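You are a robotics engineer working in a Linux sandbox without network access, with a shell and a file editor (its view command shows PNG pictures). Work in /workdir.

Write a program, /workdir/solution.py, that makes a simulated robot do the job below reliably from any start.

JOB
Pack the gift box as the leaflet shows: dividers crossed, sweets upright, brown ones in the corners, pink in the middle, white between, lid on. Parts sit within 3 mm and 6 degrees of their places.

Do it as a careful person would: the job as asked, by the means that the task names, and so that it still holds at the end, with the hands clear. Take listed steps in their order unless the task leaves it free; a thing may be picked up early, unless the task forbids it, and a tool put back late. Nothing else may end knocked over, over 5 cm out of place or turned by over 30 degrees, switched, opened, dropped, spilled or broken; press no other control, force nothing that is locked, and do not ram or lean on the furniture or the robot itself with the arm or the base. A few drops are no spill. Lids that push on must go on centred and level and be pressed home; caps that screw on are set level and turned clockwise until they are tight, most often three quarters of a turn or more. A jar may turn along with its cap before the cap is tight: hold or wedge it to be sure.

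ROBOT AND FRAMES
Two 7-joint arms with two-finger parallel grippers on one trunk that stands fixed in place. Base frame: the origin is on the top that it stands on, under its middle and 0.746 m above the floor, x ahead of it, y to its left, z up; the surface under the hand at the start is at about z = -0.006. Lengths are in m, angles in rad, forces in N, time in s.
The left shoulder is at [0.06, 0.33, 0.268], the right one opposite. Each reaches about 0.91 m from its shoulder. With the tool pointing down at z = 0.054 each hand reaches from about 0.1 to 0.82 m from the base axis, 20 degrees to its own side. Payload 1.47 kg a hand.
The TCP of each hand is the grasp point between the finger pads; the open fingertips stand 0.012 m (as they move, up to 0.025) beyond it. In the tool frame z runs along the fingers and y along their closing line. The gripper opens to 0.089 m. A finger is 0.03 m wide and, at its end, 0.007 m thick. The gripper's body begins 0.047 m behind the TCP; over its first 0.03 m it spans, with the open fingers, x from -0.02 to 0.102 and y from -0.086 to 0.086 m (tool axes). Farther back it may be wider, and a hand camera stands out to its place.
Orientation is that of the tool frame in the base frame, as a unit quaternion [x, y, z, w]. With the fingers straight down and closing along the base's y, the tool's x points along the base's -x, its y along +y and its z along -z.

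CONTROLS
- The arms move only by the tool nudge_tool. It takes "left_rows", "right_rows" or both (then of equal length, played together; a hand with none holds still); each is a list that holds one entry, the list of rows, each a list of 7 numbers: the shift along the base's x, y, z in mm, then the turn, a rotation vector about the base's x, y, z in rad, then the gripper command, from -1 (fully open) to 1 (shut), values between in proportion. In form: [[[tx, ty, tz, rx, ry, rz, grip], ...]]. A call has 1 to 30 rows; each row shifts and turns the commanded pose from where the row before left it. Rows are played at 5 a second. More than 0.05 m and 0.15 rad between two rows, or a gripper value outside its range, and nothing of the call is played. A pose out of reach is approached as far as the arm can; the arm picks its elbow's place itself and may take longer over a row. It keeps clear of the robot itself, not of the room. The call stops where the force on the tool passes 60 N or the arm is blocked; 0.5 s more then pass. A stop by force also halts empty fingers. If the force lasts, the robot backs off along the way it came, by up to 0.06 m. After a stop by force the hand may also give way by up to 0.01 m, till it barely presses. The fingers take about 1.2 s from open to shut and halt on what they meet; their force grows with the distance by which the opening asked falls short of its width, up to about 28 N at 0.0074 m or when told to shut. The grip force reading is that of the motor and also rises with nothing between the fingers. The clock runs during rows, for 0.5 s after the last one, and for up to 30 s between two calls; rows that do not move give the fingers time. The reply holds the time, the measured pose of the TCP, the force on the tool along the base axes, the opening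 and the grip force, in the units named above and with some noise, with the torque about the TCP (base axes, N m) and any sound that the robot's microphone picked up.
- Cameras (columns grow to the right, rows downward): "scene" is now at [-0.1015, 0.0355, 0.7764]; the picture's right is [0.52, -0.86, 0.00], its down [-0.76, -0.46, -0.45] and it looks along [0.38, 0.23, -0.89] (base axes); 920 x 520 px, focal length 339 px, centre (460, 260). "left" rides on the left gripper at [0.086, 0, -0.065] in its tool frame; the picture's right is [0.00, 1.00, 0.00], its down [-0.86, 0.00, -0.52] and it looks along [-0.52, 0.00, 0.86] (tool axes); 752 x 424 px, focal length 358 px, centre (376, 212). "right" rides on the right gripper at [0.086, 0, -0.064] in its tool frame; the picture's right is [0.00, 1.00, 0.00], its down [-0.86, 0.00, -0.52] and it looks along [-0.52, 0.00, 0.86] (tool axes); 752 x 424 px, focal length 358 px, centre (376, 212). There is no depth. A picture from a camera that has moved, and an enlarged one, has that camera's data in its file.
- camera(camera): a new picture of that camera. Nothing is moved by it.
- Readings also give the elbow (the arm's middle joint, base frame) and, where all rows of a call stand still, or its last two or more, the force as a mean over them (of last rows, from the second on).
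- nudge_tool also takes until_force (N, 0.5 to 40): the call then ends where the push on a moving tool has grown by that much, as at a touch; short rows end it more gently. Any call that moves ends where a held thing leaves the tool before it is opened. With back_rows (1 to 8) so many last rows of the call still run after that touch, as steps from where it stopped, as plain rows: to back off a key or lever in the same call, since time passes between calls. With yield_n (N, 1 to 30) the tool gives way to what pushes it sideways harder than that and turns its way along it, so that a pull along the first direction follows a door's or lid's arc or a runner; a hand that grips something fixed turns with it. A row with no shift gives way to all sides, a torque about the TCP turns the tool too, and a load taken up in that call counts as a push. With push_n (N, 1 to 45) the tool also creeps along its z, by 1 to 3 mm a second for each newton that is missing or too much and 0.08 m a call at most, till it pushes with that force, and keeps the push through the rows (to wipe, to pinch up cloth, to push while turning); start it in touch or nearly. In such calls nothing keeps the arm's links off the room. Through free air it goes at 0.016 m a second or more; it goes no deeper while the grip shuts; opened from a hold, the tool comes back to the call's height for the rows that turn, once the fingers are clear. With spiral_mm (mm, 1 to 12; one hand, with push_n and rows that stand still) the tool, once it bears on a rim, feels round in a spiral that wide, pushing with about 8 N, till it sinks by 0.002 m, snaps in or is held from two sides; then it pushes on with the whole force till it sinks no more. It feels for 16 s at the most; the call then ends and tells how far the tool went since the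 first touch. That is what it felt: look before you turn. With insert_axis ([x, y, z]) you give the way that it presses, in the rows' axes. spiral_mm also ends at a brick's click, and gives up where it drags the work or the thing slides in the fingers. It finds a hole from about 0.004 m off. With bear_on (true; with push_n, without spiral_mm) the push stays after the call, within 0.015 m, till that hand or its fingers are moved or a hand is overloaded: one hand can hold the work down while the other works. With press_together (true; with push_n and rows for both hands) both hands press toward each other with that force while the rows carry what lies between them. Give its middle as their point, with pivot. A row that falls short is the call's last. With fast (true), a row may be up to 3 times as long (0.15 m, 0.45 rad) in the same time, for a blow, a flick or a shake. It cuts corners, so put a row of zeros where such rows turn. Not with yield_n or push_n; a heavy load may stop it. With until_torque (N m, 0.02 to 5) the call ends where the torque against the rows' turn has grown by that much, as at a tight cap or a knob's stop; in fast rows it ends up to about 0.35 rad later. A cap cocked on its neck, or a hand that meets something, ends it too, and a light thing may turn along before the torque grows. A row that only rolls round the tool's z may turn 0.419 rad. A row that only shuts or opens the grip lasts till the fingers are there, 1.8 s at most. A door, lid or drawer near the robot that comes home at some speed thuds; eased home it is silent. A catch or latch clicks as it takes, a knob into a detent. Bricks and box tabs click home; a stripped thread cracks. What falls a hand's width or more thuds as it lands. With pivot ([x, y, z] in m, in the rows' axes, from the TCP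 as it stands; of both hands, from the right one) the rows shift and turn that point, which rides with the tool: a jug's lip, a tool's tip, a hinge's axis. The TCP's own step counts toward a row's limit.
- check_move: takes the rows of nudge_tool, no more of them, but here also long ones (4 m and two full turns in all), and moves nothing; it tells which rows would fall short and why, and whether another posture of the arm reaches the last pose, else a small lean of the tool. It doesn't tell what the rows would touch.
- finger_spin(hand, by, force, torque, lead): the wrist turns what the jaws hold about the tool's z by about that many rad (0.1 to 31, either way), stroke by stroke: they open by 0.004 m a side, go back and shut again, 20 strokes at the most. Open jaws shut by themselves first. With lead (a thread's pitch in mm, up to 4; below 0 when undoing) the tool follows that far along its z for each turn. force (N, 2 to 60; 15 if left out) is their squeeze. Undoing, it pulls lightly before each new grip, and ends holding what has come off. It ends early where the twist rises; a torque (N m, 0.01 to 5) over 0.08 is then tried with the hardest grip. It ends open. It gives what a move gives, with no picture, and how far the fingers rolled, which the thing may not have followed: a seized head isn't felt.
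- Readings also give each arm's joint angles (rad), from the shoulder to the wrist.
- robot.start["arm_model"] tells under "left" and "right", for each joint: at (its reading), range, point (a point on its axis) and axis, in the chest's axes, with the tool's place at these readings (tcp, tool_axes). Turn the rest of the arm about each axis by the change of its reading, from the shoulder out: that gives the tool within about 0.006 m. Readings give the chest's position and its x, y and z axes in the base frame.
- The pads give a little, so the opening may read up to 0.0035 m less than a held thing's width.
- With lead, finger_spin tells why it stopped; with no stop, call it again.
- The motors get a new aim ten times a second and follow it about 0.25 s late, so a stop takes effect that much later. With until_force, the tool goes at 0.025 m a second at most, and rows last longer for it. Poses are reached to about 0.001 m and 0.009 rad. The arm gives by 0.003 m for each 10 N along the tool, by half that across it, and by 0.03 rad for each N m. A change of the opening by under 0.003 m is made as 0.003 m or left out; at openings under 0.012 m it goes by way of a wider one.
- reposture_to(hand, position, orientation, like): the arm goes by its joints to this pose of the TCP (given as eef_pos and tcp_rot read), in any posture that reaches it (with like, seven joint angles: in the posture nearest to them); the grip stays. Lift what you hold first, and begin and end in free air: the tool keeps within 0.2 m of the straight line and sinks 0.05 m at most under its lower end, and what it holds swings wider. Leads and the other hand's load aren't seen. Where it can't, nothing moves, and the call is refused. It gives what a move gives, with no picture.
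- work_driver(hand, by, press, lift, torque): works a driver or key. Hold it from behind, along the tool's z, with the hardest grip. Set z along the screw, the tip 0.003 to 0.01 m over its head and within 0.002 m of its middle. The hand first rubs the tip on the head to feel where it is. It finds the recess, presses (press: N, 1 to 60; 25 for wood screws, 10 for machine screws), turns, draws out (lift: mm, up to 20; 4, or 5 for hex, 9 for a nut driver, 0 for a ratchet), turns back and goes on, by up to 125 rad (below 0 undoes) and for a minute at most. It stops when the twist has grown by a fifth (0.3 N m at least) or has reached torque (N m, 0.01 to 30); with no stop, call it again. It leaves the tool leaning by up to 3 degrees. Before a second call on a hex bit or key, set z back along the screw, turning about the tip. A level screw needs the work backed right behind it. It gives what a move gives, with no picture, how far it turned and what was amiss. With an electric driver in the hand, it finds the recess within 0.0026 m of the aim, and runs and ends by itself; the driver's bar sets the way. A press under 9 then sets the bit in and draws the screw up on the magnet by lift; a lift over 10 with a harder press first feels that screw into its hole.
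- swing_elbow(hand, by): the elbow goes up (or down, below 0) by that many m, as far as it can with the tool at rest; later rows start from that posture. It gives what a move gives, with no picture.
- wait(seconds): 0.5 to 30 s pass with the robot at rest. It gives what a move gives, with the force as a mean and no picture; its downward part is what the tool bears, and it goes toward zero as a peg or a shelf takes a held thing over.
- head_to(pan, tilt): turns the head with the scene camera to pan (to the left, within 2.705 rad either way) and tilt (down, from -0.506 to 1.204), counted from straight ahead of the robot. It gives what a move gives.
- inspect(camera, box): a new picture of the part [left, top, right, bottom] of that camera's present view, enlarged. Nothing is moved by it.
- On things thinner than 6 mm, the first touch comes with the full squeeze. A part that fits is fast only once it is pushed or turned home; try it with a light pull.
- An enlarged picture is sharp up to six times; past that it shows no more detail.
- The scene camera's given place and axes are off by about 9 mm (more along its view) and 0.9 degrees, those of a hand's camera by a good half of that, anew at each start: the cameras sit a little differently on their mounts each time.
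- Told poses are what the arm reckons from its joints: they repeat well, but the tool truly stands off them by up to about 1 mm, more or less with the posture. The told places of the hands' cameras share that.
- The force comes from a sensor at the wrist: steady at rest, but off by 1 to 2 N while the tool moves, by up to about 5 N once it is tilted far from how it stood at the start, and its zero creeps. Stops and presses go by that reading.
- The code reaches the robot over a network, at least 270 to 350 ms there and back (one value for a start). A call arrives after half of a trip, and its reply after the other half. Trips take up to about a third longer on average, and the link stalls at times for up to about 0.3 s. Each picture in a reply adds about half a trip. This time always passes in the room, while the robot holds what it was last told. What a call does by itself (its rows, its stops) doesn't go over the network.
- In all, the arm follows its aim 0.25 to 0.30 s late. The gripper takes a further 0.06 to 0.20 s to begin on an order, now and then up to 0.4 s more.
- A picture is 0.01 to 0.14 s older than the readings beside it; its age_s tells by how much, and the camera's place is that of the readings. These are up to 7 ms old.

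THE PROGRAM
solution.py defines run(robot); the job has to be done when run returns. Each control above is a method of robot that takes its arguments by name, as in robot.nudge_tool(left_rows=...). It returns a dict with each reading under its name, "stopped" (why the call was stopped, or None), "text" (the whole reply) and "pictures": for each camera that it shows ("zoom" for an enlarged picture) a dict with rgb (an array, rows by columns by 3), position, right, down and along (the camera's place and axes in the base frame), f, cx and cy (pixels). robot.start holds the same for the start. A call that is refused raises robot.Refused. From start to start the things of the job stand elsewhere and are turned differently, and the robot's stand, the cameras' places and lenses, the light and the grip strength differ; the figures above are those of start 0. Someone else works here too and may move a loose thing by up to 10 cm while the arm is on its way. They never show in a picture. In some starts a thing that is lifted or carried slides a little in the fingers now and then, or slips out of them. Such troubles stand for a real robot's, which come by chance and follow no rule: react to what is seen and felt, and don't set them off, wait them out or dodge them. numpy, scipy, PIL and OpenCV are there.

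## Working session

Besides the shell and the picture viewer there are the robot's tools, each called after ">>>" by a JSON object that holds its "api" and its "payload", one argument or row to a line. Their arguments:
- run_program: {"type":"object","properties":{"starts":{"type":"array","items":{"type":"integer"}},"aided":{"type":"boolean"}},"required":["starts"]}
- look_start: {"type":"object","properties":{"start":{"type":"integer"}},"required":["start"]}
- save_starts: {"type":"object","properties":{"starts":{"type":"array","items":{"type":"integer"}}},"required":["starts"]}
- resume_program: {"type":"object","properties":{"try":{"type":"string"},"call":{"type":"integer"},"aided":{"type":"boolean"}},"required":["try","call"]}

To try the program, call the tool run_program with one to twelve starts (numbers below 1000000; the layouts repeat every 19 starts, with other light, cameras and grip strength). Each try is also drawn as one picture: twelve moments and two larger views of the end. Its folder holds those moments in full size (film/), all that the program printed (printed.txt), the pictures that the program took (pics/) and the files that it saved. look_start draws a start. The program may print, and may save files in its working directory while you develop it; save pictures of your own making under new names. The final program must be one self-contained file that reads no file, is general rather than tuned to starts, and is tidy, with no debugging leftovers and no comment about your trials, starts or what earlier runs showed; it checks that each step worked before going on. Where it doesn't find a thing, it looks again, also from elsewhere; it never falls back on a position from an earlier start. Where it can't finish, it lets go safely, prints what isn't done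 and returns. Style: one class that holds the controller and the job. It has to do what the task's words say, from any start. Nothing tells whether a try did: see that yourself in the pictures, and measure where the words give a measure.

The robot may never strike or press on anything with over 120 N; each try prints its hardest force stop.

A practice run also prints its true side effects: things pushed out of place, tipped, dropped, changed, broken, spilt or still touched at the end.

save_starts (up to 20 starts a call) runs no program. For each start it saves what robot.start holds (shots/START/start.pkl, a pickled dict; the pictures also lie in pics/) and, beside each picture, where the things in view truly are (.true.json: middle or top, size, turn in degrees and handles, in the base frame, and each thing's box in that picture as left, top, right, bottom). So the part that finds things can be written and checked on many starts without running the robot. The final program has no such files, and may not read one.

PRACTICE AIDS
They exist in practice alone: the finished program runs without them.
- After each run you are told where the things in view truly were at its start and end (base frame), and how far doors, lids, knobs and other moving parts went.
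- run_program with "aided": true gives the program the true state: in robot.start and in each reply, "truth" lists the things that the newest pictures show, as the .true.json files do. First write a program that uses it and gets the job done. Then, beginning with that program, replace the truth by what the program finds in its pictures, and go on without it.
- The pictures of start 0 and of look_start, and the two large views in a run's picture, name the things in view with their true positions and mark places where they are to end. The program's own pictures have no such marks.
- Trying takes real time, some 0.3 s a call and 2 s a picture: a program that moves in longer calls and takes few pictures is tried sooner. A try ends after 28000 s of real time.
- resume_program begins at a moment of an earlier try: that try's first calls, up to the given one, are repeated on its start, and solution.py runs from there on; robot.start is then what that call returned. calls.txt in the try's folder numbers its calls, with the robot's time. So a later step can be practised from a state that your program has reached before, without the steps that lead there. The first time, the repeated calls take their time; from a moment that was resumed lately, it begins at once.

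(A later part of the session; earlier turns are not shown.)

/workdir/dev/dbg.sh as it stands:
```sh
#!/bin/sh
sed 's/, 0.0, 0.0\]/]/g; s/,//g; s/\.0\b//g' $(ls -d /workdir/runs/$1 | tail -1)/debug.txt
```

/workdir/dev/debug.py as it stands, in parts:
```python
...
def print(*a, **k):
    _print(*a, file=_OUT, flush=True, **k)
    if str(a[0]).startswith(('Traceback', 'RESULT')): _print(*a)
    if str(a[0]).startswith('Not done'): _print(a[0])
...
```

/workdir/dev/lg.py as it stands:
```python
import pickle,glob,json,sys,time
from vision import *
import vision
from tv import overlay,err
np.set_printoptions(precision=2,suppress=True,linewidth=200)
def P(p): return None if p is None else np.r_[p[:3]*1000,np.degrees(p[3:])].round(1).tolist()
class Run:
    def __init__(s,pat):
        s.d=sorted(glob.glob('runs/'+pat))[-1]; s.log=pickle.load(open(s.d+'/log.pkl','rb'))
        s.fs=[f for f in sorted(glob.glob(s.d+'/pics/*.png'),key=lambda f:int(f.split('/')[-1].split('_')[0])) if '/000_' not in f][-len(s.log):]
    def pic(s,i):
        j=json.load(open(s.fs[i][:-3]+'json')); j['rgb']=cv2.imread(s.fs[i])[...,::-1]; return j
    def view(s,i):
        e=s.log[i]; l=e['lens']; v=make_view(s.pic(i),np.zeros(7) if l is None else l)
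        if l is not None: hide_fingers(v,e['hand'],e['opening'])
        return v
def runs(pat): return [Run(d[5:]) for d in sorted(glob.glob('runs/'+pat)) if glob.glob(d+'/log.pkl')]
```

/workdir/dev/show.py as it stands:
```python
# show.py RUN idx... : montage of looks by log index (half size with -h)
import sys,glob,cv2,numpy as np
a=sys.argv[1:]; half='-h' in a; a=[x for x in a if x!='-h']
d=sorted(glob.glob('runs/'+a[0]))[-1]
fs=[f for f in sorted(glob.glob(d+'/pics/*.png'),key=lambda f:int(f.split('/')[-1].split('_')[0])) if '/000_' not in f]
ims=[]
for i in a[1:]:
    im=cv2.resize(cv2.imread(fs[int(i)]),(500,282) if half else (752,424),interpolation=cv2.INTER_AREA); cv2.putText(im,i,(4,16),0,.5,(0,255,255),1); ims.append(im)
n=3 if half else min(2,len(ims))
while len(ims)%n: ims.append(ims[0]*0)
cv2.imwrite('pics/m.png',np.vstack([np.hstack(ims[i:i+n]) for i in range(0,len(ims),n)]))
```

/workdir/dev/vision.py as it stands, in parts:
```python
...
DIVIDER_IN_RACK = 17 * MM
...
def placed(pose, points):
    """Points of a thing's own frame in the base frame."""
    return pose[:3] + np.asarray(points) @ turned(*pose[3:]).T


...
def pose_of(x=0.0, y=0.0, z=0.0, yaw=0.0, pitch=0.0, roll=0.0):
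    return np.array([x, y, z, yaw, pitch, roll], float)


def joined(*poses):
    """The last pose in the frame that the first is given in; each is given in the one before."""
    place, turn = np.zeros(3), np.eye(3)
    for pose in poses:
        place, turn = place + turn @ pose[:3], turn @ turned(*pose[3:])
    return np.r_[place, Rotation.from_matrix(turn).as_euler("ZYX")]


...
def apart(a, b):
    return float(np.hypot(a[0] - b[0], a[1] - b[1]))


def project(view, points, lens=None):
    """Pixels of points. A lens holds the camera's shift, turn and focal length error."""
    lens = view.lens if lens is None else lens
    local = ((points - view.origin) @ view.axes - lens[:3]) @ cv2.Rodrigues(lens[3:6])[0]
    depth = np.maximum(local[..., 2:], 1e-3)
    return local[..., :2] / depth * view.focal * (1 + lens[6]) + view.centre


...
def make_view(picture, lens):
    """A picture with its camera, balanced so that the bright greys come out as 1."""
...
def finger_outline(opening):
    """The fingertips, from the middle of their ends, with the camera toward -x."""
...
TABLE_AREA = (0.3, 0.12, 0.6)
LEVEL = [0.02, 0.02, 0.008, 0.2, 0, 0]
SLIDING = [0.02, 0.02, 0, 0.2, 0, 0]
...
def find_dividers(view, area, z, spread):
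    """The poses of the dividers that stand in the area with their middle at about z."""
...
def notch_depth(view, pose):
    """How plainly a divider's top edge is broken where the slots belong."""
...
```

>>> {"api": "run_program", "payload": {
  "starts": [1,28,32,14,18,16,2,4],
  "aided": true
}}

```text
start 1: the program ran to its end; ended at 975 s after 511 calls; force stops 0; side effects: none; picture: runs/044_start1/film.png
truly, at the start (base frame, m): 
truly, at the end (base frame, m): gift box middle [0.365, 0.044, 0.016], turned -4.0 degrees; gold divider middle [0.341, 0.046, 0.011], turned -94.0 degrees; gold divider middle [0.389, 0.043, 0.011], turned -94.0 degrees; gold divider middle [0.366, 0.068, 0.011], turned 176.0 degrees; gold divider middle [0.363, 0.021, 0.011], turned 176.0 degrees; chocolate sweet middle [0.316, 0.0, 0.015], turned 176.0 degrees; chocolate sweet middle [0.321, 0.095, 0.015], turned 137.0 degrees; chocolate sweet middle [0.417, 0.088, 0.015], turned -89.0 degrees; chocolate sweet middle [0.41, -0.007, 0.015], turned -128.0 degrees; coconut sweet middle [0.414, 0.042, 0.015], turned -39.0 degrees; coconut sweet middle [0.362, -0.004, 0.015], turned 12.0 degrees; coconut sweet middle [0.369, 0.092, 0.015], turned 57.0 degrees; coconut sweet middle [0.317, 0.048, 0.015], turned 148.0 degrees; strawberry sweet middle [0.365, 0.045, 0.015], turned -168.0 degrees; gift box lid middle [0.366, 0.045, 0.04], turned 86.0 degrees; spiked wheel middle [0.334, -0.941, 0.003], turned -21.0 degrees
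RESULT trouble pack_divider [True] call 55 it does not go into its guides
RESULT trouble pack_divider [True] call 89 it does not go into its guides
RESULT trouble pack_divider [False] call 179 it does not go into its guides

start 28: the program ran to its end; ended at 1153 s after 390 calls; force stops 0; side effects: none; picture: runs/044_start28/film.png
truly, at the start (base frame, m): 
truly, at the end (base frame, m): gift box middle [0.305, 0.02, 0.013], turned -74.0 degrees; gold divider middle [0.282, 0.014, 0.008], turned -74.0 degrees; gold divider middle [0.328, 0.026, 0.008], turned -74.0 degrees; gold divider middle [0.311, -0.003, 0.008], turned -164.0 degrees; gold divider middle [0.45, 0.209, 0.009], turned -98.0 degrees; chocolate sweet middle [0.245, -0.144, 0.013], turned 133.0 degrees; chocolate sweet middle [0.232, -0.207, 0.013], turned 180.0 degrees; chocolate sweet middle [0.218, -0.269, 0.013], turned -133.0 degrees; chocolate sweet middle [0.308, -0.157, 0.013], turned -86.0 degrees; coconut sweet middle [0.294, -0.22, 0.013], turned -39.0 degrees; coconut sweet middle [0.281, -0.283, 0.013], turned 8.0 degrees; coconut sweet middle [0.37, -0.171, 0.013], turned 55.0 degrees; coconut sweet middle [0.357, -0.233, 0.013], turned 102.0 degrees; strawberry sweet middle [0.344, -0.296, 0.013], turned 149.0 degrees; spiked wheel middle [0.309, -0.961, 0.0], turned -23.0 degrees
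RESULT trouble pack_divider [True] call 51 it does not go into its guides
RESULT trouble pack_divider [False] call 137 it does not go into its guides
RESULT trouble pack_divider [False] call 173 it does not go into its guides
RESULT trouble pack_divider [False] call 246 no divider with its slots down is to be seen
RESULT trouble pack_divider [False] call 266 no divider with its slots down is to be seen
RESULT trouble pack_divider [False] call 286 no divider with its slots down is to be seen
RESULT trouble pack_divider [False] call 306 no divider with its slots down is to be seen
RESULT trouble pack_divider [False] call 326 no divider with its slots down is to be seen
RESULT trouble pack_divider [False] call 346 no divider with its slots down is to be seen
RESULT trouble pack_divider [False] call 366 no divider with its slots down is to be seen
RESULT trouble pack_divider [False] call 386 no divider with its slots down is to be seen
Not done: upper divider (no divider with its slots down is to be seen)

start 32: the program ran to its end; ended at 1852 s after 802 calls; force stops 0; side effects: none; picture: runs/044_start32/film.png
truly, at the start (base frame, m): 
truly, at the end (base frame, m): gift box middle [0.386, -0.047, 0.015], turned 96.0 degrees; gold divider middle [0.362, -0.05, 0.01], turned -83.0 degrees; gold divider middle [0.41, -0.045, 0.01], turned -84.0 degrees; gold divider middle [0.383, -0.023, 0.01], turned 6.0 degrees; gold divider middle [0.389, -0.071, 0.01], turned 7.0 degrees; coconut sweet middle [0.381, 0.005, 0.015], turned -68.0 degrees; coconut sweet middle [0.428, -0.036, 0.015], turned -8.0 degrees; coconut sweet middle [0.322, -0.653, 0.011], turned 22.0 degrees; coconut sweet middle [0.335, -0.048, 0.015], turned 173.0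 degrees; strawberry sweet middle [0.38, -0.043, 0.015], turned 135.0 degrees; gift box lid middle [0.234, 0.38, 0.016], turned -86.0 degrees
RESULT trouble pack_divider [True] call 43 it is not in the fingers
RESULT trouble pack_divider [True] call 69 it is not in the fingers
RESULT trouble pack_divider [True] call 115 it is not in the fingers
RESULT trouble pack_divider [True] call 138 it is not in the fingers
RESULT trouble pack_divider [True] call 161 it is not in the fingers
RESULT trouble pack_divider [True] call 187 it is not in the fingers
RESULT trouble pack_divider [False] call 272 it is not in the fingers
RESULT trouble pack_divider [False] call 297 it is not in the fingers
RESULT trouble pack_divider [False] call 324 it is not in the fingers
RESULT trouble pack_divider [False] call 349 it is not in the fingers
RESULT trouble pack_divider [False] call 377 it is not in the fingers
RESULT trouble pack_divider [False] call 401 it is not in the fingers
RESULT trouble pack_sweet ['pink', (0, 0)] call 466 the hand did not get where it should
RESULT trouble pack_sweet ['white', (0, 1)] call 535 the hand did not get where it should
RESULT trouble recover [] call 536 the hand did not get where it should
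RESULT trouble pack_sweet ['white', (0, -1)] call 658 no white sweet is to be seen
RESULT trouble pack_sweet ['white', (0, -1)] call 678 no white sweet is to be seen
RESULT trouble pack_sweet ['white', (0, -1)] call 698 no white sweet is to be seen
RESULT trouble pack_sweet ['white', (0, -1)] call 718 no white sweet is to be seen
RESULT trouble pack_sweet ['white', (0, -1)] call 738 no white sweet is to be seen
RESULT trouble pack_sweet ['white', (0, -1)] call 758 no white sweet is to be seen
RESULT trouble pack_sweet ['white', (0, -1)] call 778 no white sweet is to be seen
RESULT trouble pack_sweet ['white', (0, -1)] call 798 no white sweet is to be seen
Not done: white sweet (no white sweet is to be seen)

start 14: the program ran to its end; ended at 966 s after 343 calls; force stops 0; side effects: none; picture: runs/044_start14/film.png
truly, at the start (base frame, m): 
truly, at the end (base frame, m): gift box middle [0.339, -0.01, 0.013], turned -94.0 degrees; gold divider middle [0.316, -0.008, 0.008], turned -94.0 degrees; gold divider middle [0.364, -0.012, 0.008], turned -94.0 degrees; gold divider middle [0.242, 0.175, 0.009], turned -77.0 degrees; gold divider middle [0.338, -0.034, 0.008], turned -4.0 degrees; chocolate sweet middle [0.274, -0.156, 0.012], turned 122.0 degrees; chocolate sweet middle [0.249, -0.215, 0.012], turned 169.0 degrees; chocolate sweet middle [0.224, -0.274, 0.012], turned -144.0 degrees; chocolate sweet middle [0.333, -0.181, 0.012], turned -97.0 degrees; coconut sweet middle [0.308, -0.24, 0.012], turned -50.0 degrees; coconut sweet middle [0.283, -0.299, 0.012], turned -3.0 degrees; coconut sweet middle [0.392, -0.206, 0.012], turned 44.0 degrees; coconut sweet middle [0.367, -0.265, 0.012], turned 91.0 degrees; strawberry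 sweet middle [0.342, -0.324, 0.012], turned 138.0 degrees; gift box lid middle [0.302, 0.385, 0.013], turned 142.0 degrees; spiked wheel middle [0.24, -0.994, 0.0], turned -27.0 degrees
RESULT trouble pack_divider [False] call 117 it does not go into its guides
RESULT trouble pack_divider [False] call 178 it does not go into its guides
RESULT trouble pack_divider [False] call 210 it does not go into its guides
RESULT trouble pack_divider [False] call 239 no divider with its slots down is to be seen
RESULT trouble pack_divider [False] call 259 no divider with its slots down is to be seen
RESULT trouble pack_divider [False] call 279 no divider with its slots down is to be seen
RESULT trouble pack_divider [False] call 299 no divider with its slots down is to be seen
RESULT trouble pack_divider [False] call 319 no divider with its slots down is to be seen
RESULT trouble pack_divider [False] call 339 no divider with its slots down is to be seen
Not done: upper divider (no divider with its slots down is to be seen)

start 18: the program ran to its end; ended at 1056 s after 540 calls; force stops 0; side effects: none; picture: runs/044_start18/film.png
truly, at the start (base frame, m): 
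truly, at the end (base frame, m): gift box middle [0.333, 0.049, 0.019], turned -76.0 degrees; gold divider middle [0.309, 0.043, 0.014], turned -76.0 degrees; gold divider middle [0.356, 0.055, 0.014], turned -76.0 degrees; gold divider middle [0.327, 0.072, 0.014], turned -166.0 degrees; gold divider middle [0.338, 0.025, 0.014], turned -166.0 degrees; chocolate sweet middle [0.391, 0.014, 0.018], turned 89.0 degrees; chocolate sweet middle [0.275, 0.084, 0.018], turned 46.0 degrees; chocolate sweet middle [0.368, 0.107, 0.018], turned -84.0 degrees; chocolate sweet middle [0.298, -0.009, 0.018], turned -78.0 degrees; coconut sweet middle [0.344, 0.001, 0.018], turned -81.0 degrees; coconut sweet middle [0.287, 0.038, 0.018], turned 11.0 degrees; coconut sweet middle [0.38, 0.06, 0.018], turned 59.0 degrees; coconut sweet middle [0.321, 0.094, 0.018], turned 57.0 degrees; strawberry sweet middle [0.332, 0.05, 0.018], turned -162.0 degrees; gift box lid middle [0.333, 0.048, 0.043], turned -76.0 degrees; spiked wheel middle [0.216, -0.918, 0.006], turned -27.0 degrees
RESULT trouble pack_divider [True] call 93 it does not go into its guides
RESULT trouble pack_divider [False] call 172 it does not go into its guides

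start 16: the program ran to its end; ended at 457 s after 176 calls; force stops 0; side effects: none; picture: runs/044_start16/film.png
truly, at the start (base frame, m): gift box middle [0.265, 0.151, 0.012], turned -82.0 degrees; gold divider middle [0.157, 0.318, 0.009], turned -66.0 degrees; gold divider middle [0.198, 0.337, 0.009], turned -66.0 degrees; gold divider middle [0.239, 0.355, 0.009], turned -66.0 degrees; gold divider middle [0.28, 0.374, 0.009], turned -66.0 degrees; chocolate sweet middle [0.218, -0.052, 0.012], turned 122.0 degrees; chocolate sweet middle [0.194, -0.111, 0.012], turned 169.0 degrees; chocolate sweet middle [0.169, -0.17, 0.012], turned -144.0 degrees; chocolate sweet middle [0.277, -0.077, 0.012], turned -97.0 degrees; coconut sweet middle [0.253, -0.136, 0.012], turned -50.0 degrees; coconut sweet middle [0.228, -0.195, 0.012], turned -3.0 degrees; coconut sweet middle [0.336, -0.101, 0.012], turned 44.0 degrees; coconut sweet middle [0.312, -0.16, 0.012], turned 91.0 degrees; strawberry sweet middle [0.287, -0.219, 0.012], turned 138.0 degrees; gift box lid middle [0.143, 0.551, 0.013], turned 85.0 degrees; leaflet middle [0.508, 0.122, 0.125], turned -83.0 degrees
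truly, at the end (base frame, m): 
RESULT trouble pack_divider [True] call 35 the hand did not get where it should
RESULT trouble pack_divider [True] call 68 it does not go into its guides
RESULT trouble pack_divider [True] call 94 the fingers met something
RESULT trouble pack_divider [True] call 116 the fingers met something
RESULT trouble pack_divider [True] call 131 the hand did not get where it should
RESULT trouble pack_divider [True] call 136 the hand did not get where it should
RESULT trouble pack_divider [True] call 150 the fingers met something
RESULT trouble pack_divider [True] call 170 the fingers met something
Not done: lower divider (the fingers met something)

start 2: the program ran to its end; ended at 1485 s after 677 calls; force stops 0; side effects: none; picture: runs/044_start2/film.png
truly, at the start (base frame, m): gift box middle [0.273, 0.125, 0.015], turned -86.0 degrees; gold divider middle [0.183, 0.309, 0.012], turned -78.0 degrees; gold divider middle [0.227, 0.318, 0.012], turned -78.0 degrees; gold divider middle [0.271, 0.328, 0.012], turned -78.0 degrees; gold divider middle [0.315, 0.338, 0.012], turned -78.0 degrees; chocolate sweet middle [0.229, -0.139, 0.015], turned -176.0 degrees; chocolate sweet middle [0.269, -0.189, 0.015], turned -129.0 degrees; chocolate sweet middle [0.31, -0.238, 0.015], turned -82.0 degrees; chocolate sweet middle [0.278, -0.099, 0.015], turned -35.0 degrees; coconut sweet middle [0.319, -0.148, 0.015], turned 12.0 degrees; coconut sweet middle [0.359, -0.198, 0.015], turned 59.0 degrees; coconut sweet middle [0.328, -0.058, 0.015], turned 106.0 degrees; coconut sweet middle [0.368, -0.108, 0.015], turned 153.0 degrees; strawberry sweet middle [0.409, -0.157, 0.015], turned -160.0 degrees; gift box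 lid middle [0.114, 0.485, 0.016], turned -2.0 degrees; steel sweet tray middle [0.319, -0.148, -0.001], turned -51.0 degrees
truly, at the end (base frame, m): gift box middle [0.278, 0.124, 0.015], turned -87.0 degrees; gold divider middle [0.254, 0.123, 0.01], turned -87.0 degrees; gold divider middle [0.302, 0.125, 0.01], turned -87.0 degrees; gold divider middle [0.276, 0.148, 0.01], turned 3.0 degrees; gold divider middle [0.279, 0.1, 0.01], turned 3.0 degrees; chocolate sweet middle [0.256, 0.704, 0.011], turned -50.0 degrees; chocolate sweet middle [0.321, 0.176, 0.015], turned -82.0 degrees; chocolate sweet middle [0.289, 0.677, 0.011], turned 44.0 degrees; coconut sweet middle [0.325, 0.127, 0.015], turned 17.0 degrees; coconut sweet middle [0.281, 0.076, 0.015], turned 108.0 degrees; coconut sweet middle [0.275, 0.171, 0.015], turned 20.0 degrees; coconut sweet middle [0.23, 0.121, 0.015], turned 157.0 degrees; strawberry sweet middle [0.278, 0.125, 0.015], turned -159.0 degrees; spiked wheel middle [0.356, -0.876, 0.002], turned -16.0 degrees; slotted board middle [0.25, 0.325, 0.003], turned -78.0 degrees
RESULT trouble pack_divider [True] call 91 it is not in the fingers
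RESULT trouble pack_divider [True] call 134 it is not in the fingers
RESULT trouble pack_divider [False] call 246 it does not go into its guides
RESULT trouble pack_divider [False] call 282 it does not go into its guides
RESULT trouble pack_divider [False] call 297 it is not where it was seen
RESULT trouble pack_sweet ['brown', (1, 1)] call 508 the hand did not get where it should
RESULT trouble pack_sweet ['brown', (1, 1)] call 525 the hand did not get where it should
RESULT trouble recover [] call 526 the hand did not get where it should
RESULT trouble pack_sweet ['brown', (1, 1)] call 547 the hand did not get where it should
RESULT trouble recover [] call 548 the hand did not get where it should
RESULT trouble pack_sweet ['brown', (1, 1)] call 568 the hand did not get where it should
RESULT trouble pack_sweet ['brown', (1, 1)] call 596 the hand did not get where it should
RESULT trouble pack_sweet ['brown', (1, 1)] call 626 the hand did not get where it should
RESULT trouble recover [] call 627 the hand did not get where it should
RESULT trouble pack_sweet ['brown', (1, 1)] call 646 no brown sweet is to be seen
RESULT trouble pack_sweet ['brown', (1, 1)] call 672 the fingers met something
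Not done: brown sweet (the fingers met something)

start 4: the program ran to its end; ended at 936 s after 473 calls; force stops 0; side effects: none; picture: runs/044_start4/film.png
truly, at the start (base frame, m): gift box middle [0.355, 0.027, 0.011], turned -81.0 degrees; gold divider middle [0.211, 0.264, 0.008], turned -105.0 degrees; gold divider middle [0.255, 0.252, 0.008], turned -105.0 degrees; gold divider middle [0.298, 0.24, 0.008], turned -105.0 degrees; gold divider middle [0.341, 0.228, 0.008], turned -105.0 degrees; chocolate sweet middle [0.206, -0.134, 0.011], turned 146.0 degrees; chocolate sweet middle [0.207, -0.198, 0.011], turned -167.0 degrees; chocolate sweet middle [0.208, -0.262, 0.011], turned -120.0 degrees; chocolate sweet middle [0.27, -0.134, 0.011], turned -73.0 degrees; coconut sweet middle [0.271, -0.198, 0.011], turned -26.0 degrees; coconut sweet middle [0.272, -0.262, 0.011], turned 21.0 degrees; coconut sweet middle [0.334, -0.133, 0.011], turned 68.0 degrees; coconut sweet middle [0.335, -0.197, 0.011], turned 115.0 degrees; strawberry sweet middle [0.336, -0.261, 0.011], turned 162.0 degrees; gift box lid middle [0.374, 0.439, 0.011], turned -89.0 degrees; leaflet middle [0.592, -0.012, 0.124], turned -96.0 degrees
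truly, at the end (base frame, m): gift box middle [0.354, 0.025, 0.011], turned -81.0 degrees; gold divider middle [0.331, 0.021, 0.006], turned -81.0 degrees; gold divider middle [0.378, 0.029, 0.006], turned -81.0 degrees; gold divider middle [0.351, 0.049, 0.006], turned -171.0 degrees; gold divider middle [0.358, 0.001, 0.006], turned -171.0 degrees; chocolate sweet middle [0.3, 0.064, 0.011], turned 106.0 degrees; chocolate sweet middle [0.394, 0.081, 0.011], turned -109.0 degrees; chocolate sweet middle [0.409, -0.015, 0.011], turned -66.0 degrees; chocolate sweet middle [0.315, -0.03, 0.011], turned -64.0 degrees; coconut sweet middle [0.307, 0.017, 0.011], turned -8.0 degrees; coconut sweet middle [0.362, -0.022, 0.011], turned -10.0 degrees; coconut sweet middle [0.402, 0.033, 0.011], turned 84.0 degrees; coconut sweet middle [0.349, 0.071, 0.011], turned 83.0 degrees; strawberry sweet middle [0.354, 0.026, 0.011], turned -147.0 degrees; gift box lid middle [0.354, 0.024, 0.035], turned -171.0 degrees; spiked wheel middle [0.347, -0.949, -0.002], turned -21.0 degrees
RESULT trouble pack_divider [False] call 113 it does not go into its guides
RESULT trouble pack_sweet ['white', (-1, 0)] call 262 it slipped out of the fingers
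```

```bash
cd /workdir && for s in 1 28 14 18 4 2; do dev/dbg.sh 044_start$s | grep -B1 'into its guides' | grep touch; done; dev/dbg.sh 044_start1 | sed -n '/pack_divider/,/TRUTH/p' | sed -n '1,30p'
```

```text
   touch call 55 [-0.2 -0 23.3] [-0.2 -0.3 -0.1] [0.04 -0.03 0]
   touch call 89 [0.2 -1 23.6] [-0.4 -0.2 0.7] [-0.05 0.02 -0.05]
   touch call 179 [-0.1 0.3 23.5] [0 -0.2 -0.1] [0]
   touch call 51 [0.7 0.4 24] [-0.2 0 0.1] [0.01 -0.02 0]
   touch call 137 [0 -0 11.1] [-0.6 0.3 0.1] [-0.04 -0.1 -0.02]
   touch call 173 [-1.1 0.2 11] [-0.4] [-0.01 -0.06 -0.03]
   touch call 117 [-1.7 -1.2 6.2] [-0.2 0.3 0.5] [-0.02 -0.07 0.01]
   touch call 178 [0.4 1 14.2] [0.2 -0.1 -0.3] [0.01 0.03 -0.01]
   touch call 210 [0.2 -1.6 13.6] [0.3 0.2 -0.4] [-0.05 0.05 -0.02]
   touch call 93 [-0.3 0.9 40.2] [-0.4 -0.1 0.8] [0.12 -0.01 0.02]
   touch call 172 [0.2 0.3 11] [0 -0.3 -0.3] [0.04 -0.01 0.01]
   touch call 113 [0.3 -0.6 11.2] [-0.1 0.1 -0.1] [-0.01 -0.02 0]
   touch call 246 [1.3 -0.9 38.9] [-0.4 0 1.2] [0.02 -0.11 0]
   touch call 282 [0.4 0.1 38] [0 0.1 -0.3] [0.01 0 -0.01]
>> pack_divider [True] call 28 t 67.9
   look 7 call 31 scene sightings
  plan left [240.5 245.5 12.4 86.3] [0 0 0 0] [24 0 15 90]
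   look 8 call 34 left home_in
   look 9 call 36 left home_in
>> take [] call 36 t 89.8
    settle [0.5 0.4 0.2 0.1 -0 -0.2] jaw 20.2/0
    jaw 0 -> 2.5/24.2
>> line_up [(0.043500000000000004 0.038000000000000006)] call 43 t 104.9
   look 10 call 46 left line_up
    fit measure_held DIV [-1.1 0.1 -0.1 -0.1 0.3 0] d [-0.1 0.1 0 -0.1 0.3 0] 0.8
    fit measure_box BOX [364.4 45.8 -3.8 -4.6] d [0.6 0.3 0.8 0] 0.91
    settle [1 -0.3 0.3 0.1 0.1 0] jaw 2.5/24.7
   look 11 call 51 left line_up
    fit measure_held DIV [-1.4 0.4 -0.1 -0.1 0.2 0] d [0.1 0.3 0 0 -0.1 0] 0.97
    fit measure_box BOX [364.1 45.6 -3.9 -4.7] d [-0.4 -0.2 0.7 -0] 0.91
    settle [0.1 0.1 0.3 0.1 0.1 0] jaw 2.5/24.6
   touch call 55 [-0.2 -0 23.3] [-0.2 -0.3 -0.1] [0.04 -0.03 0]
RESULT trouble pack_divider [True] call 55 it does not go into its guides
>> recover [] call 55 t 123.9
    settle [0.3 0.4 -0 -0.5 -0.1 0] jaw 2.5/24.6
   touch call 59 [0.6 0.6 8.8] [-0.2 -0.1 1.1] [0.08 -0.03 0.01]
    jaw 20 -> 20.2/0.1
>> pack_divider [True] call 61 t 137.1
   look 12 call 64 scene sightings
  plan left [240.9 246.9 12.4 86.3] [0 0 0 0] [24 0 15 90]
   look 13 call 67 left home_in
   look 14 call 69 left home_in
>> take [] call 69 t 154.7
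    settle [0.4 -0 -0 0.4 0.2 0.1] jaw 20.2/0.1
```

```bash
cd /workdir && cat > dev/q.py <<'E'
from lg import *
for n in ('044_start28','044_start14'):
    r=Run(n); print(n); k=0
    for i,e in enumerate(r.log):
        if e['where'] in('sightings','home_in') and i>5:
            k+=1
            if k>30: break
            v=r.view(i); z=e['table']+DIVIDER_IN_RACK
            D=find_dividers(v,TABLE_AREA if e['where']=='sightings' else (*e['hand'][:2],.14),z,LEVEL if e['where']=='sightings' else SLIDING)
            print(i,e['n'],e['cam'],[(int(d[0]*1000),int(d[1]*1000),round(float(notch_depth(v,d)),2)) for d in D if apart(d,e['box'])>.075])
E
python dev/q.py
```

```text
044_start28
7 32 scene [(342, 229, 1.11), (387, 223, 0.03), (433, 218, 0.05), (297, 234, 0.92)]
8 35 left [(349, 224, 0.74), (393, 218, 0.06), (438, 211, 0.05), (303, 230, 0.91)]
9 37 left [(348, 224, 0.99), (438, 211, 0.04), (393, 218, 0.1), (303, 230, 0.82)]
12 63 scene [(296, 234, 0.92), (433, 218, 0.05), (387, 223, 0.03), (343, 229, 1.1)]
13 66 left [(348, 224, 0.68), (393, 218, 0.07), (438, 212, 0.03), (303, 230, 0.86)]
14 68 left [(348, 223, 1.01), (438, 211, 0.03), (304, 230, 0.9), (394, 218, 0.06)]
18 94 left [(304, 230, 0.66), (394, 217, 0.02), (439, 212, 0.02)]
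19 96 left [(304, 230, 0.92), (394, 217, 0.03), (439, 211, 0.02)]
23 116 scene [(434, 218, 0.05), (387, 223, 0.02)]
24 119 left [(438, 212, 0.08), (393, 218, 0.02)]
25 121 left [(438, 211, 0.02), (393, 217, 0.02)]
28 148 scene [(387, 223, 0.02), (433, 218, 0.07)]
29 151 left [(438, 211, 0.03), (393, 217, 0.02)]
30 153 left [(438, 211, 0.04), (393, 218, 0.04)]
33 184 scene [(389, 223, 0.03)]
34 187 left [(395, 217, 0.04)]
35 189 left [(394, 217, 0.03)]
39 211 scene []
40 213 left []
41 215 left []
42 217 left []
43 222 right []
44 224 right []
45 226 right []
46 230 scene []
47 231 scene []
48 233 left []
49 235 left []
50 237 left []
51 242 right []
044_start14
7 32 scene [(157, 165, 1.06), (202, 175, 1.13), (290, 195, 0.04), (246, 185, 0.04)]
8 35 left [(208, 169, 1.21), (296, 188, 0.03), (252, 178, 0.02), (164, 158, 1.12)]
9 37 left [(296, 188, 0.05), (208, 168, 1.61), (252, 179, 0.03), (163, 158, 0.92)]
13 64 right [(164, 158, 1.08), (251, 177, 0.02), (295, 187, 0.05)]
14 66 right [(163, 158, 1.2), (251, 178, 0.02), (295, 188, 0.03)]
18 93 scene [(246, 185, 0.04), (290, 195, 0.04)]
19 96 left [(296, 188, 0.04), (251, 178, 0.03)]
20 98 left [(295, 188, 0.03), (251, 178, 0.02)]
23 130 scene [(246, 185, 0.03), (290, 194, 0.04)]
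24 133 left [(296, 187, 0.02), (251, 177, 0.02)]
25 135 left [(296, 187, 0.02), (251, 177, 0.04)]
29 158 left [(252, 178, 0.03)]
30 160 left [(252, 178, 0.03)]
33 191 scene [(245, 184, 0.03)]
34 194 left [(251, 177, 0.01)]
35 196 left [(251, 177, 0.03)]
38 223 scene []
39 224 scene []
40 226 left []
41 228 left []
42 230 left []
43 235 right []
44 237 right []
45 239 right []
46 243 scene []
47 244 scene []
48 246 left []
49 248 left []
50 250 left []
51 255 right []
```

```bash
cd /workdir && dev/dbg.sh 044_start28 | grep -A5 'call 173 it'; dev/dbg.sh 044_start14 | grep -B14 -A5 'call 210 it';  python dev/show.py 044_start28 39 40 && cp pics/m.png pics/a.png && python dev/show.py 044_start14 38 40 && python -c "
import cv2,numpy as np
cv2.imwrite('pics/m.png',np.vstack([cv2.imread('pics/a.png'),cv2.imread('pics/m.png')]))"
```

```text
RESULT trouble pack_divider [False] call 173 it does not go into its guides
>> recover [] call 173 t 371.8
    settle [0.3 -0.4 0.3 0.1 0 0.3] jaw 2.5/24.2
   touch call 179 [-0.5 -0 8.8] [-0.6 0.1 0.6] [-0.01 -0.08 -0.03]
    jaw 20 -> 20.1/0
>> pack_divider [False] call 181 t 388.8
   look 35 call 196 left home_in
>> take [] call 196 t 442.2
    settle [-0.3 -0.3 0.2 0.1 -0.2 -0] jaw 20.1/0.1
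    jaw 0 -> 2.3/24.4
>> line_up [(0.043500000000000004 0.038000000000000006)] call 200 t 451.9
   look 36 call 204 left line_up
    fit measure_held DIV [-1 -0.2 -0.3 -0.1 -0.4 0] d [0.1 -0.2 0 -0.1 -0.5 0] 0.8
    fit measure_box BOX [339.3 -8.8 -7.1 -4.7] d [0.6 1.2 -0.2 0] 0.87
    settle [0 -0.4 0.3 0.5 0.1 0.1] jaw 2.3/24.5
   look 37 call 207 left line_up
    fit measure_held DIV [-1.5 -0.6 -0.3 -0.1 -0 0] d [-0 -0.4 0 -0 0.3 0] 0.8
    fit measure_box BOX [339.2 -9.1 -7.1 -4.6] d [-0.1 -0.2 -0.2 0.1] 0.85
    settle [-0.1 0.1 0.1 0.4 0.4 0.1] jaw 2.3/24.8
   touch call 210 [0.2 -1.6 13.6] [0.3 0.2 -0.4] [-0.05 0.05 -0.02]
RESULT trouble pack_divider [False] call 210 it does not go into its guides
>> recover [] call 210 t 474.1
    settle [0.3 0.5 0.3 -0 -0.3 -0.1] jaw 2.3/24.8
   touch call 218 [0.7 0.3 11.7] [0.4 0.4 0.4] [0 0.05 0]
    jaw 20 -> 20.1/0.1
>> pack_divider [False] call 220 t 497.8
```

View /workdir/pics/m.png

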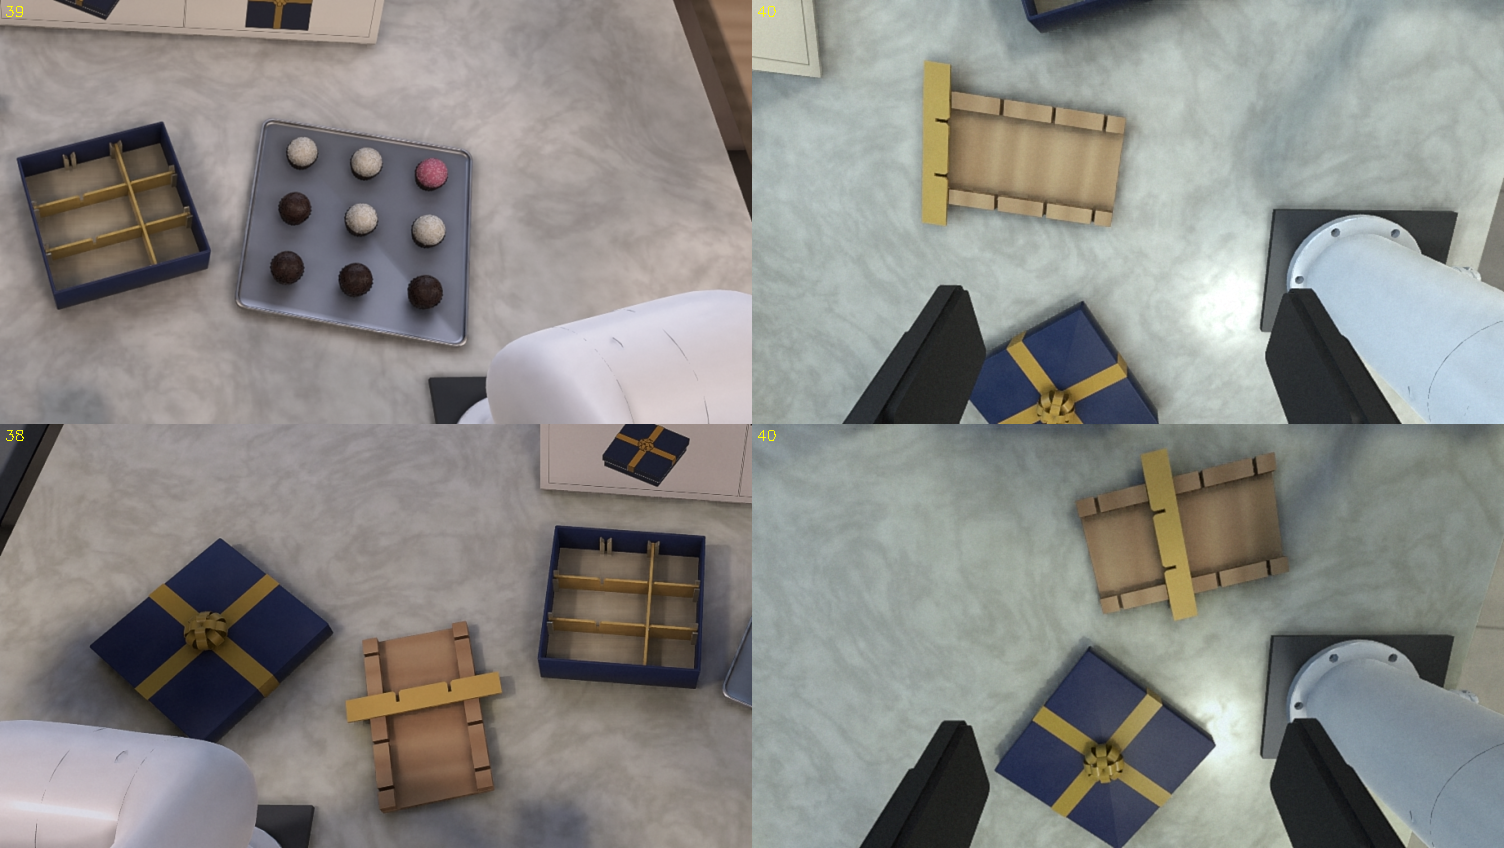

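```bash
cd /workdir && dev/dbg.sh 044_start32 | grep 'DIV' | head -24; dev/dbg.sh 044_start2 | grep -B1 'not in the fing'; for s in 32 2 16; do echo == $s; dev/dbg.sh 044_start$s | grep -E 'SHORT|STOPPED|SOUND' | cut -c1-250; done; python dev/show.py 044_start32 10 14
```

```text
    fit measure_held DIV [0.2 0 -0.4 0 0.1 0] d [0 0 0 0] 0
    fit measure_held DIV [0.6 0 -0.1 0 -0 0] d [0.1 0 0 0 0.1 0] 0.04
    fit measure_held DIV [-1.3 -1.3 -0.3 0 0.5 0] d [-1.7 -1.3 0 0 0.5 0] 0.63
    fit measure_held DIV [0.2 -1.5 -0.3 0.1 0.5 -0] d [-0 -0.3 0 0 -0 0] 0.84
    fit measure_held DIV [0.4 -1.4 -0.3 0 0.3 0] d [-0 0.1 0 -0 -0.2 0] 0.8
    fit pack_divider DIV [24 0.3 15.6 90.1 1 0] d [0 0.3 0.6 0.1 1 0] 0.89
    fit measure_held DIV [3 0 0.6 0] d [0 0 0 0] 0
    fit measure_held DIV [-5.4 0 -0.3 0 0.4 0] d [0 0 0 0] 0
    fit measure_held DIV [-6.7 0 0.1 0 0.4 0] d [0 0 0 0] 0
    fit measure_held DIV [-6.7 0 0.1 0 0.1 0] d [0 0 0 0] 0
    fit measure_held DIV [0.7 -1.2 0.3 0 0.2 0] d [-0.1 -1.2 0 0 0.3 0] 0.89
    fit measure_held DIV [0.5 -1.4 0.3 0 0.2 0] d [-0 -0.2 0 0] 0.82
    fit pack_divider DIV [-24 1.3 13.9 90.7 -0.1 0] d [0 1.3 -1.1 0.7 -0.1 0] 0.57
    fit measure_held DIV [-0.2 -1.1 -0.1 -0.1 0.1 0] d [0 -1.1 0 -0.1 0.3 0] 0.82
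    fit measure_held DIV [-0 -1.4 -0.1 -0 -0.1 0] d [0 -0.3 0 0.1 -0.2 0] 0.82
    fit measure_held DIV [-0.2 -1.8 -0.1 0.1 -0.1 0] d [0 -0.4 0 0.2 -0 0] 0.8
    fit pack_divider DIV [0 -23.8 16.7 -0.1 1.5 0] d [0 0.2 1.7 -0.1 1.5 0] 0.81
    fit measure_held DIV [0.9 0 0.3 0 0.2 0] d [0 0 0 0] 0
    fit measure_held DIV [-6.9 0 0.1 0 -0.1 0] d [0 0 0 0] 0
    fit measure_held DIV [-4.4 0 0 0 0.1 0] d [0 0 0 0] 0
    fit measure_held DIV [0.3 0 0.3 0 -0 0] d [0.1 0 0 0] 0.02
    fit measure_held DIV [1.6 0 0.4 0 -0.3 0] d [0.3 0 0 0 -0.4 0] 0.04
    fit measure_held DIV [0.5 -0 0 0 -0.1 0] d [0.2 -0 0 0 -0.3 0] 0.04
    fit measure_held DIV [0.8 -0.9 -0.2 0.3 -0.4 0] d [0 -0.9 0 0.3 -0.3 0] 0.73
    fit measure_held DIV [-47.3 -0.5 0.4 0.1 0.3 0] d [-0 -0.3 0 -0.2 -0.1 0] 0.32
RESULT trouble pack_divider [True] call 91 it is not in the fingers
--
    fit measure_held DIV [-47.4 -0.6 0.2 0.2 0.4 0] d [0 -0.3 0 -0.2 -0.1 0] 0.3
RESULT trouble pack_divider [True] call 134 it is not in the fingers
== 32
   SHORT call 466 right [383.4 -39.7 17 6.5] [380.5 -33.2 20.8 6.5 -0.2 0.2]
   SHORT call 535 right [381.7 8.7 15.8 -83.6] [382 15.2 22.5 -83.8 0.7 0.3]
   SHORT call 536 right [382 15.2 66.4 -83.8 0.7 0.3] [380 10.4 59.3 -83.9 0 -0.2]
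   SOUND call 541 heard: thud
== 2
   SHORT call 508 left [315.1 162 70.4 48.1] [317.9 167.4 70 47.6 -0.2 0.1]
   SHORT call 525 left [315.7 168.6 37.2 48.5] [319.7 164.2 45.2 48.7 -0.2 -0.5]
   SHORT call 526 left [319.7 164.2 70.4 48.7 -0.2 -0.5] [315.5 167.7 62.6 48.7 0.1 0]
   SOUND call 531 heard: thud
   SHORT call 547 left [314.9 168.6 37.2 48.6] [319.4 167.9 45.1 48.5 -0.3 -0.1]
   SHORT call 548 left [319.4 167.9 70.4 48.5 -0.3 -0.1] [316 169 63.7 48.5 -0 0.1]
   SOUND call 553 heard: thud
   SHORT call 568 left [312.7 169 36.9 48.6] [314.3 167.4 45.4 48.6 -0 -0.5]
   SHORT call 596 left [315.3 168 40.6 48.2] [317.7 167.1 46 48.2 -0.1 -0.6]
   SHORT call 626 left [317 166.8 37.4 48.2] [319.7 166 44.9 48.1 -0.6 -0.4]
   SHORT call 627 left [319.7 166 70.4 48.1 -0.6 -0.4] [316.7 167.5 63.5 48.2 -0.3 -0.1]
   SOUND call 641 heard: thud
== 16
   SHORT call 35 left [197.6 336.8 67.4 -66.1] [207.3 339.7 66.4 -66 -0.1 -0.2]
   SHORT call 131 right [172.1 275 26.3 -65.5] [179.9 274 28.2 -65.8 0.3 0.2]
   SHORT call 136 right [180 -640 200 -114.6] [157.4 -198.8 153.2 -84.7 0.2 0.1]
```

View /workdir/pics/m.png

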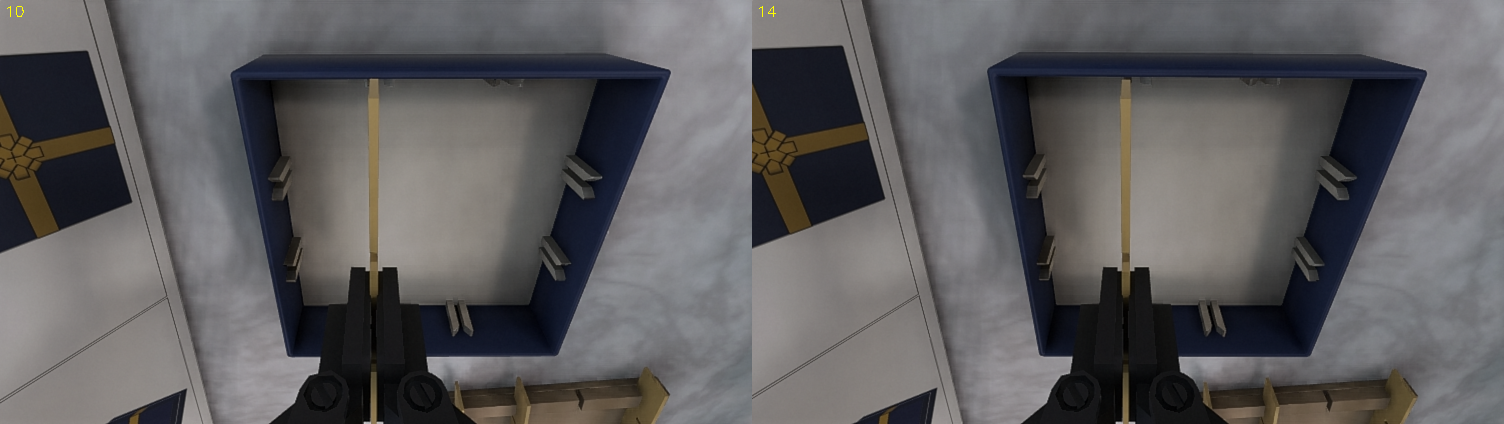

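```bash
cd /workdir && dev/dbg.sh 044_start32 | grep -B14 -A3 'SHORT call 466'; dev/dbg.sh 044_start2 | grep -B8 -A26 'SHORT call 508'; for s in 1 28 32 14 18 16 2 4; do echo $s; dev/dbg.sh 044_start$s | grep lens; done
```

```text
>> take [] call 446 t 1049.1
    settle [-0.7 -0.3 -0.6 0.2 0.3 -0] jaw 44.1/0.2
    jaw 26 -> 30.4/11
>> line_up [(np.float64(0.027024418160018125) np.float64(0.009024418160018123))] call 453 t 1063.5
   look 82 call 457 right line_up
    fit measure_held pink [4.7 -0.5 2.4 -0.2] d [4.6 -0.5 0 0] 0.74
    fit measure_box BOX [386 -36.6 -5.3 6.3] d [-3.8 1.2 3.3 -0.1] 0.83
   look 83 call 459 right line_up
    fit measure_held pink [4 -0.5 2.4 -0.2] d [-0.8 -0.1 0 0] 0.73
    fit measure_box BOX [385.8 -36.7 -5.2 6.3] d [-0.1 -0.1 3.4 0] 0.82
    settle [0.1 0.3 0.3 -0.2 -0.1 -0.1] jaw 30.4/11.2
   look 84 call 464 right line_up
    fit measure_held pink [4.5 -0.8 2.4 -0.2] d [0.6 -0.2 0 0] 0.78
    fit measure_box BOX [385.9 -36.8 -5.3 6.3] d [0.1 -0 3.3 -0] 0.83
   SHORT call 466 right [383.4 -39.7 17 6.5] [380.5 -33.2 20.8 6.5 -0.2 0.2]
RESULT trouble pack_sweet ['pink' (0 0)] call 466 the hand did not get where it should
>> recover [] call 466 t 1088.3
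    settle [0.2 -0.3 -0.2 -0.2 0.3 -0.5] jaw 30.4/10.9
    settle [-0.3 0.2 0.5 -0.4 -0.2 0.1] jaw 30.3/9.8
   look 90 call 501 left line_up
    fit measure_held brown [8.9 -0.1 1.9 0.2] d [-0.4 0.1 0 0] 1
    fit measure_box BOX [278.7 122.2 -5 3.3] d [0.2 -0.3 -0.4 -0] 0.54
    settle [-0.3 0.4 -0.2 -0.4 -0.2 0.1] jaw 30.3/9.7
    jaw 36 -> 35.5/0.2
    jaw 24.5 -> 24.8/0.5
    jaw 32 -> 31.4/0
   SHORT call 508 left [315.1 162 70.4 48.1] [317.9 167.4 70 47.6 -0.2 0.1]
RESULT trouble pack_sweet ['brown' (1 1)] call 508 the hand did not get where it should
>> recover [] call 508 t 1093.8
>> pack_sweet ['brown' (1 1)] call 508 t 1093.8
  plan left [288.1 -108.7 16.3 0] [-9 0 -2.1 0] [48 48 20.6 45]
   look 91 call 511 left home_in
   look 92 call 513 left home_in
>> take [] call 513 t 1099.1
    settle [-0.7 -0.3 -0.6 0.1 0.2 0.1] jaw 43.7/0
    jaw 27 -> 30.7/10.7
>> line_up [(np.float64(0.026493891540385988) np.float64(0.008493891540385986))] call 520 t 1113.3
   look 93 call 523 left line_up
    fit measure_held brown [9.6 -0.5 1.9 -0.1] d [0.2 -0.5 0 0] 0.93
    fit measure_box BOX [279 122.9 -5 3.4] d [0.2 0.7 -0.4 0.1] 0.69
   SHORT call 525 left [315.7 168.6 37.2 48.5] [319.7 164.2 45.2 48.7 -0.2 -0.5]
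RESULT trouble pack_sweet ['brown' (1 1)] call 525 the hand did not get where it should
>> recover [] call 525 t 1122
   SHORT call 526 left [319.7 164.2 70.4 48.7 -0.2 -0.5] [315.5 167.7 62.6 48.7 0.1 0]
RESULT trouble recover [] call 526 the hand did not get where it should
>> pack_sweet ['brown' (1 1)] call 526 t 1123.7
   look 94 call 529 scene sightings
  plan left [237.7 -148.6 16.3 0] [-9 0 -2.1 0] [48 48 20.6 45]
   SOUND call 531 heard: thud
   look 95 call 533 left home_in
   look 96 call 535 left home_in
>> take [] call 535 t 1146.2
    settle [0.1 0.4 -0.3 0.1 0.2 0] jaw 44/0.1
1
    lens [4.7 -1.2 -3.3 0.4 0.8 0.3] -0.0013 [363.3 45.7 -4.4 85.9] 0.8021978021978022
    lens [1.1 0.9 -11.7 0.5 -0.6 -0.3] -0.0052 [363.8 45.5 -4.6 85.3] 0.7925531914893617
28
    lens [-2.9 -3 -5.2 -0.4 -0.1 -0.2] -0.0005 [304.5 21.2 -6.6 15.9] 0.8054054054054054
    lens [2.8 2.3 0.2 0.1 -0.4 -0.5] -0.0026 [304.5 20.9 -6.6 15.9] 0.7613636363636364
32
    lens [1.1 -1.8 -3.7 -0.1 -0.4 0.1] -0.004 [386.1 -34.9 -5.2 6.8] 0.7692307692307693
    lens [0.6 -1.1 -6.6 0.3 -0 0.1] -0.0026 [390 -36 -8.6 6.9] 0.6
14
    lens [-2.4 -1.5 7.1 0.2 0.3 0.2] -0.0049 [339.8 -8.6 -7.2 85.4] 0.7810650887573964
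    lens [-0 -0 0.7 0.4 0.4 0.4] -0.0045 [340.6 -8.9 -6.9 85.4] 0.7745664739884393
18
    lens [1.1 -3.5 6.1 -0.1 0.5 0.1] -0.0021 [334.1 46.6 -0.8 14.4] 0.7643312101910829
    lens [2 0.1 -7.2 -0.2 -0.2 0.3] -0.0032 [334.5 46.6 -1 14.4] 0.786096256684492
16
    lens [-2.7 -1.2 -9.9 0.1 -0.1 0.1] -0.0013 [265.8 151.1 -7.8 8.3] 0.75
    lens [3.7 7.5 5.5 -0.2 -0.6 0.6] -0.0057 [265.9 150.6 -7.6 7.8] 0.702247191011236
2
    lens [5.9 1.1 6.1 0.2 0.1 -0] -0.0076 [273.9 124.4 -4.9 4.2] 0.8011695906432749
    lens [2.8 4 7.5 0.1 -0.6 -0.1] -0.0021 [273.8 124.4 -4.6 4.1] 0.7857142857142857
4
    lens [0.9 -1.6 6.2 0.5 0.4 -0.1] -0.0053 [354.7 27 -8.8 9.5] 0.7411764705882353
    lens [-0.9 -3.9 -7.3 -1.1 -0.3 0.3] -0.0043 [354.7 26.9 -9.3 9.3] 0.7814207650273224
```

```bash
cd /workdir && cat > dev/q.py <<'E'
from lg import *
r=Run('044_start32'); ims=[]
lens=r.log[10]['lens']
for i in (6,10):
    e=r.log[i]; v=make_view(r.pic(i),lens)
    jaws = SimpleNamespace(outline=lambda viewer: finger_outline(e['opening']), contrast=black_contrast)
    f=joined(e['hand'],pose_of(z=.0039 if i==6 else 0))
    im=np.ascontiguousarray((v.rgb*150).clip(0,255).astype(np.uint8)); S=3
    im=cv2.resize(im,None,fx=S,fy=S,interpolation=cv2.INTER_CUBIC)
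    for u in project(v,placed(f,finger_outline(e['opening'])[:,0])): cv2.circle(im,tuple(int(x) for x in np.round((u+.5)*S-.5)),1,(255,0,0),-1)
    ims.append(im[240*S:340*S,200*S:560*S]); print(e['cam'],e['opening'])
cv2.imwrite('pics/m.png',np.vstack(ims)[...,::-1])
E
python dev/q.py
```

```text
left 0.0598
left 0.0024
```

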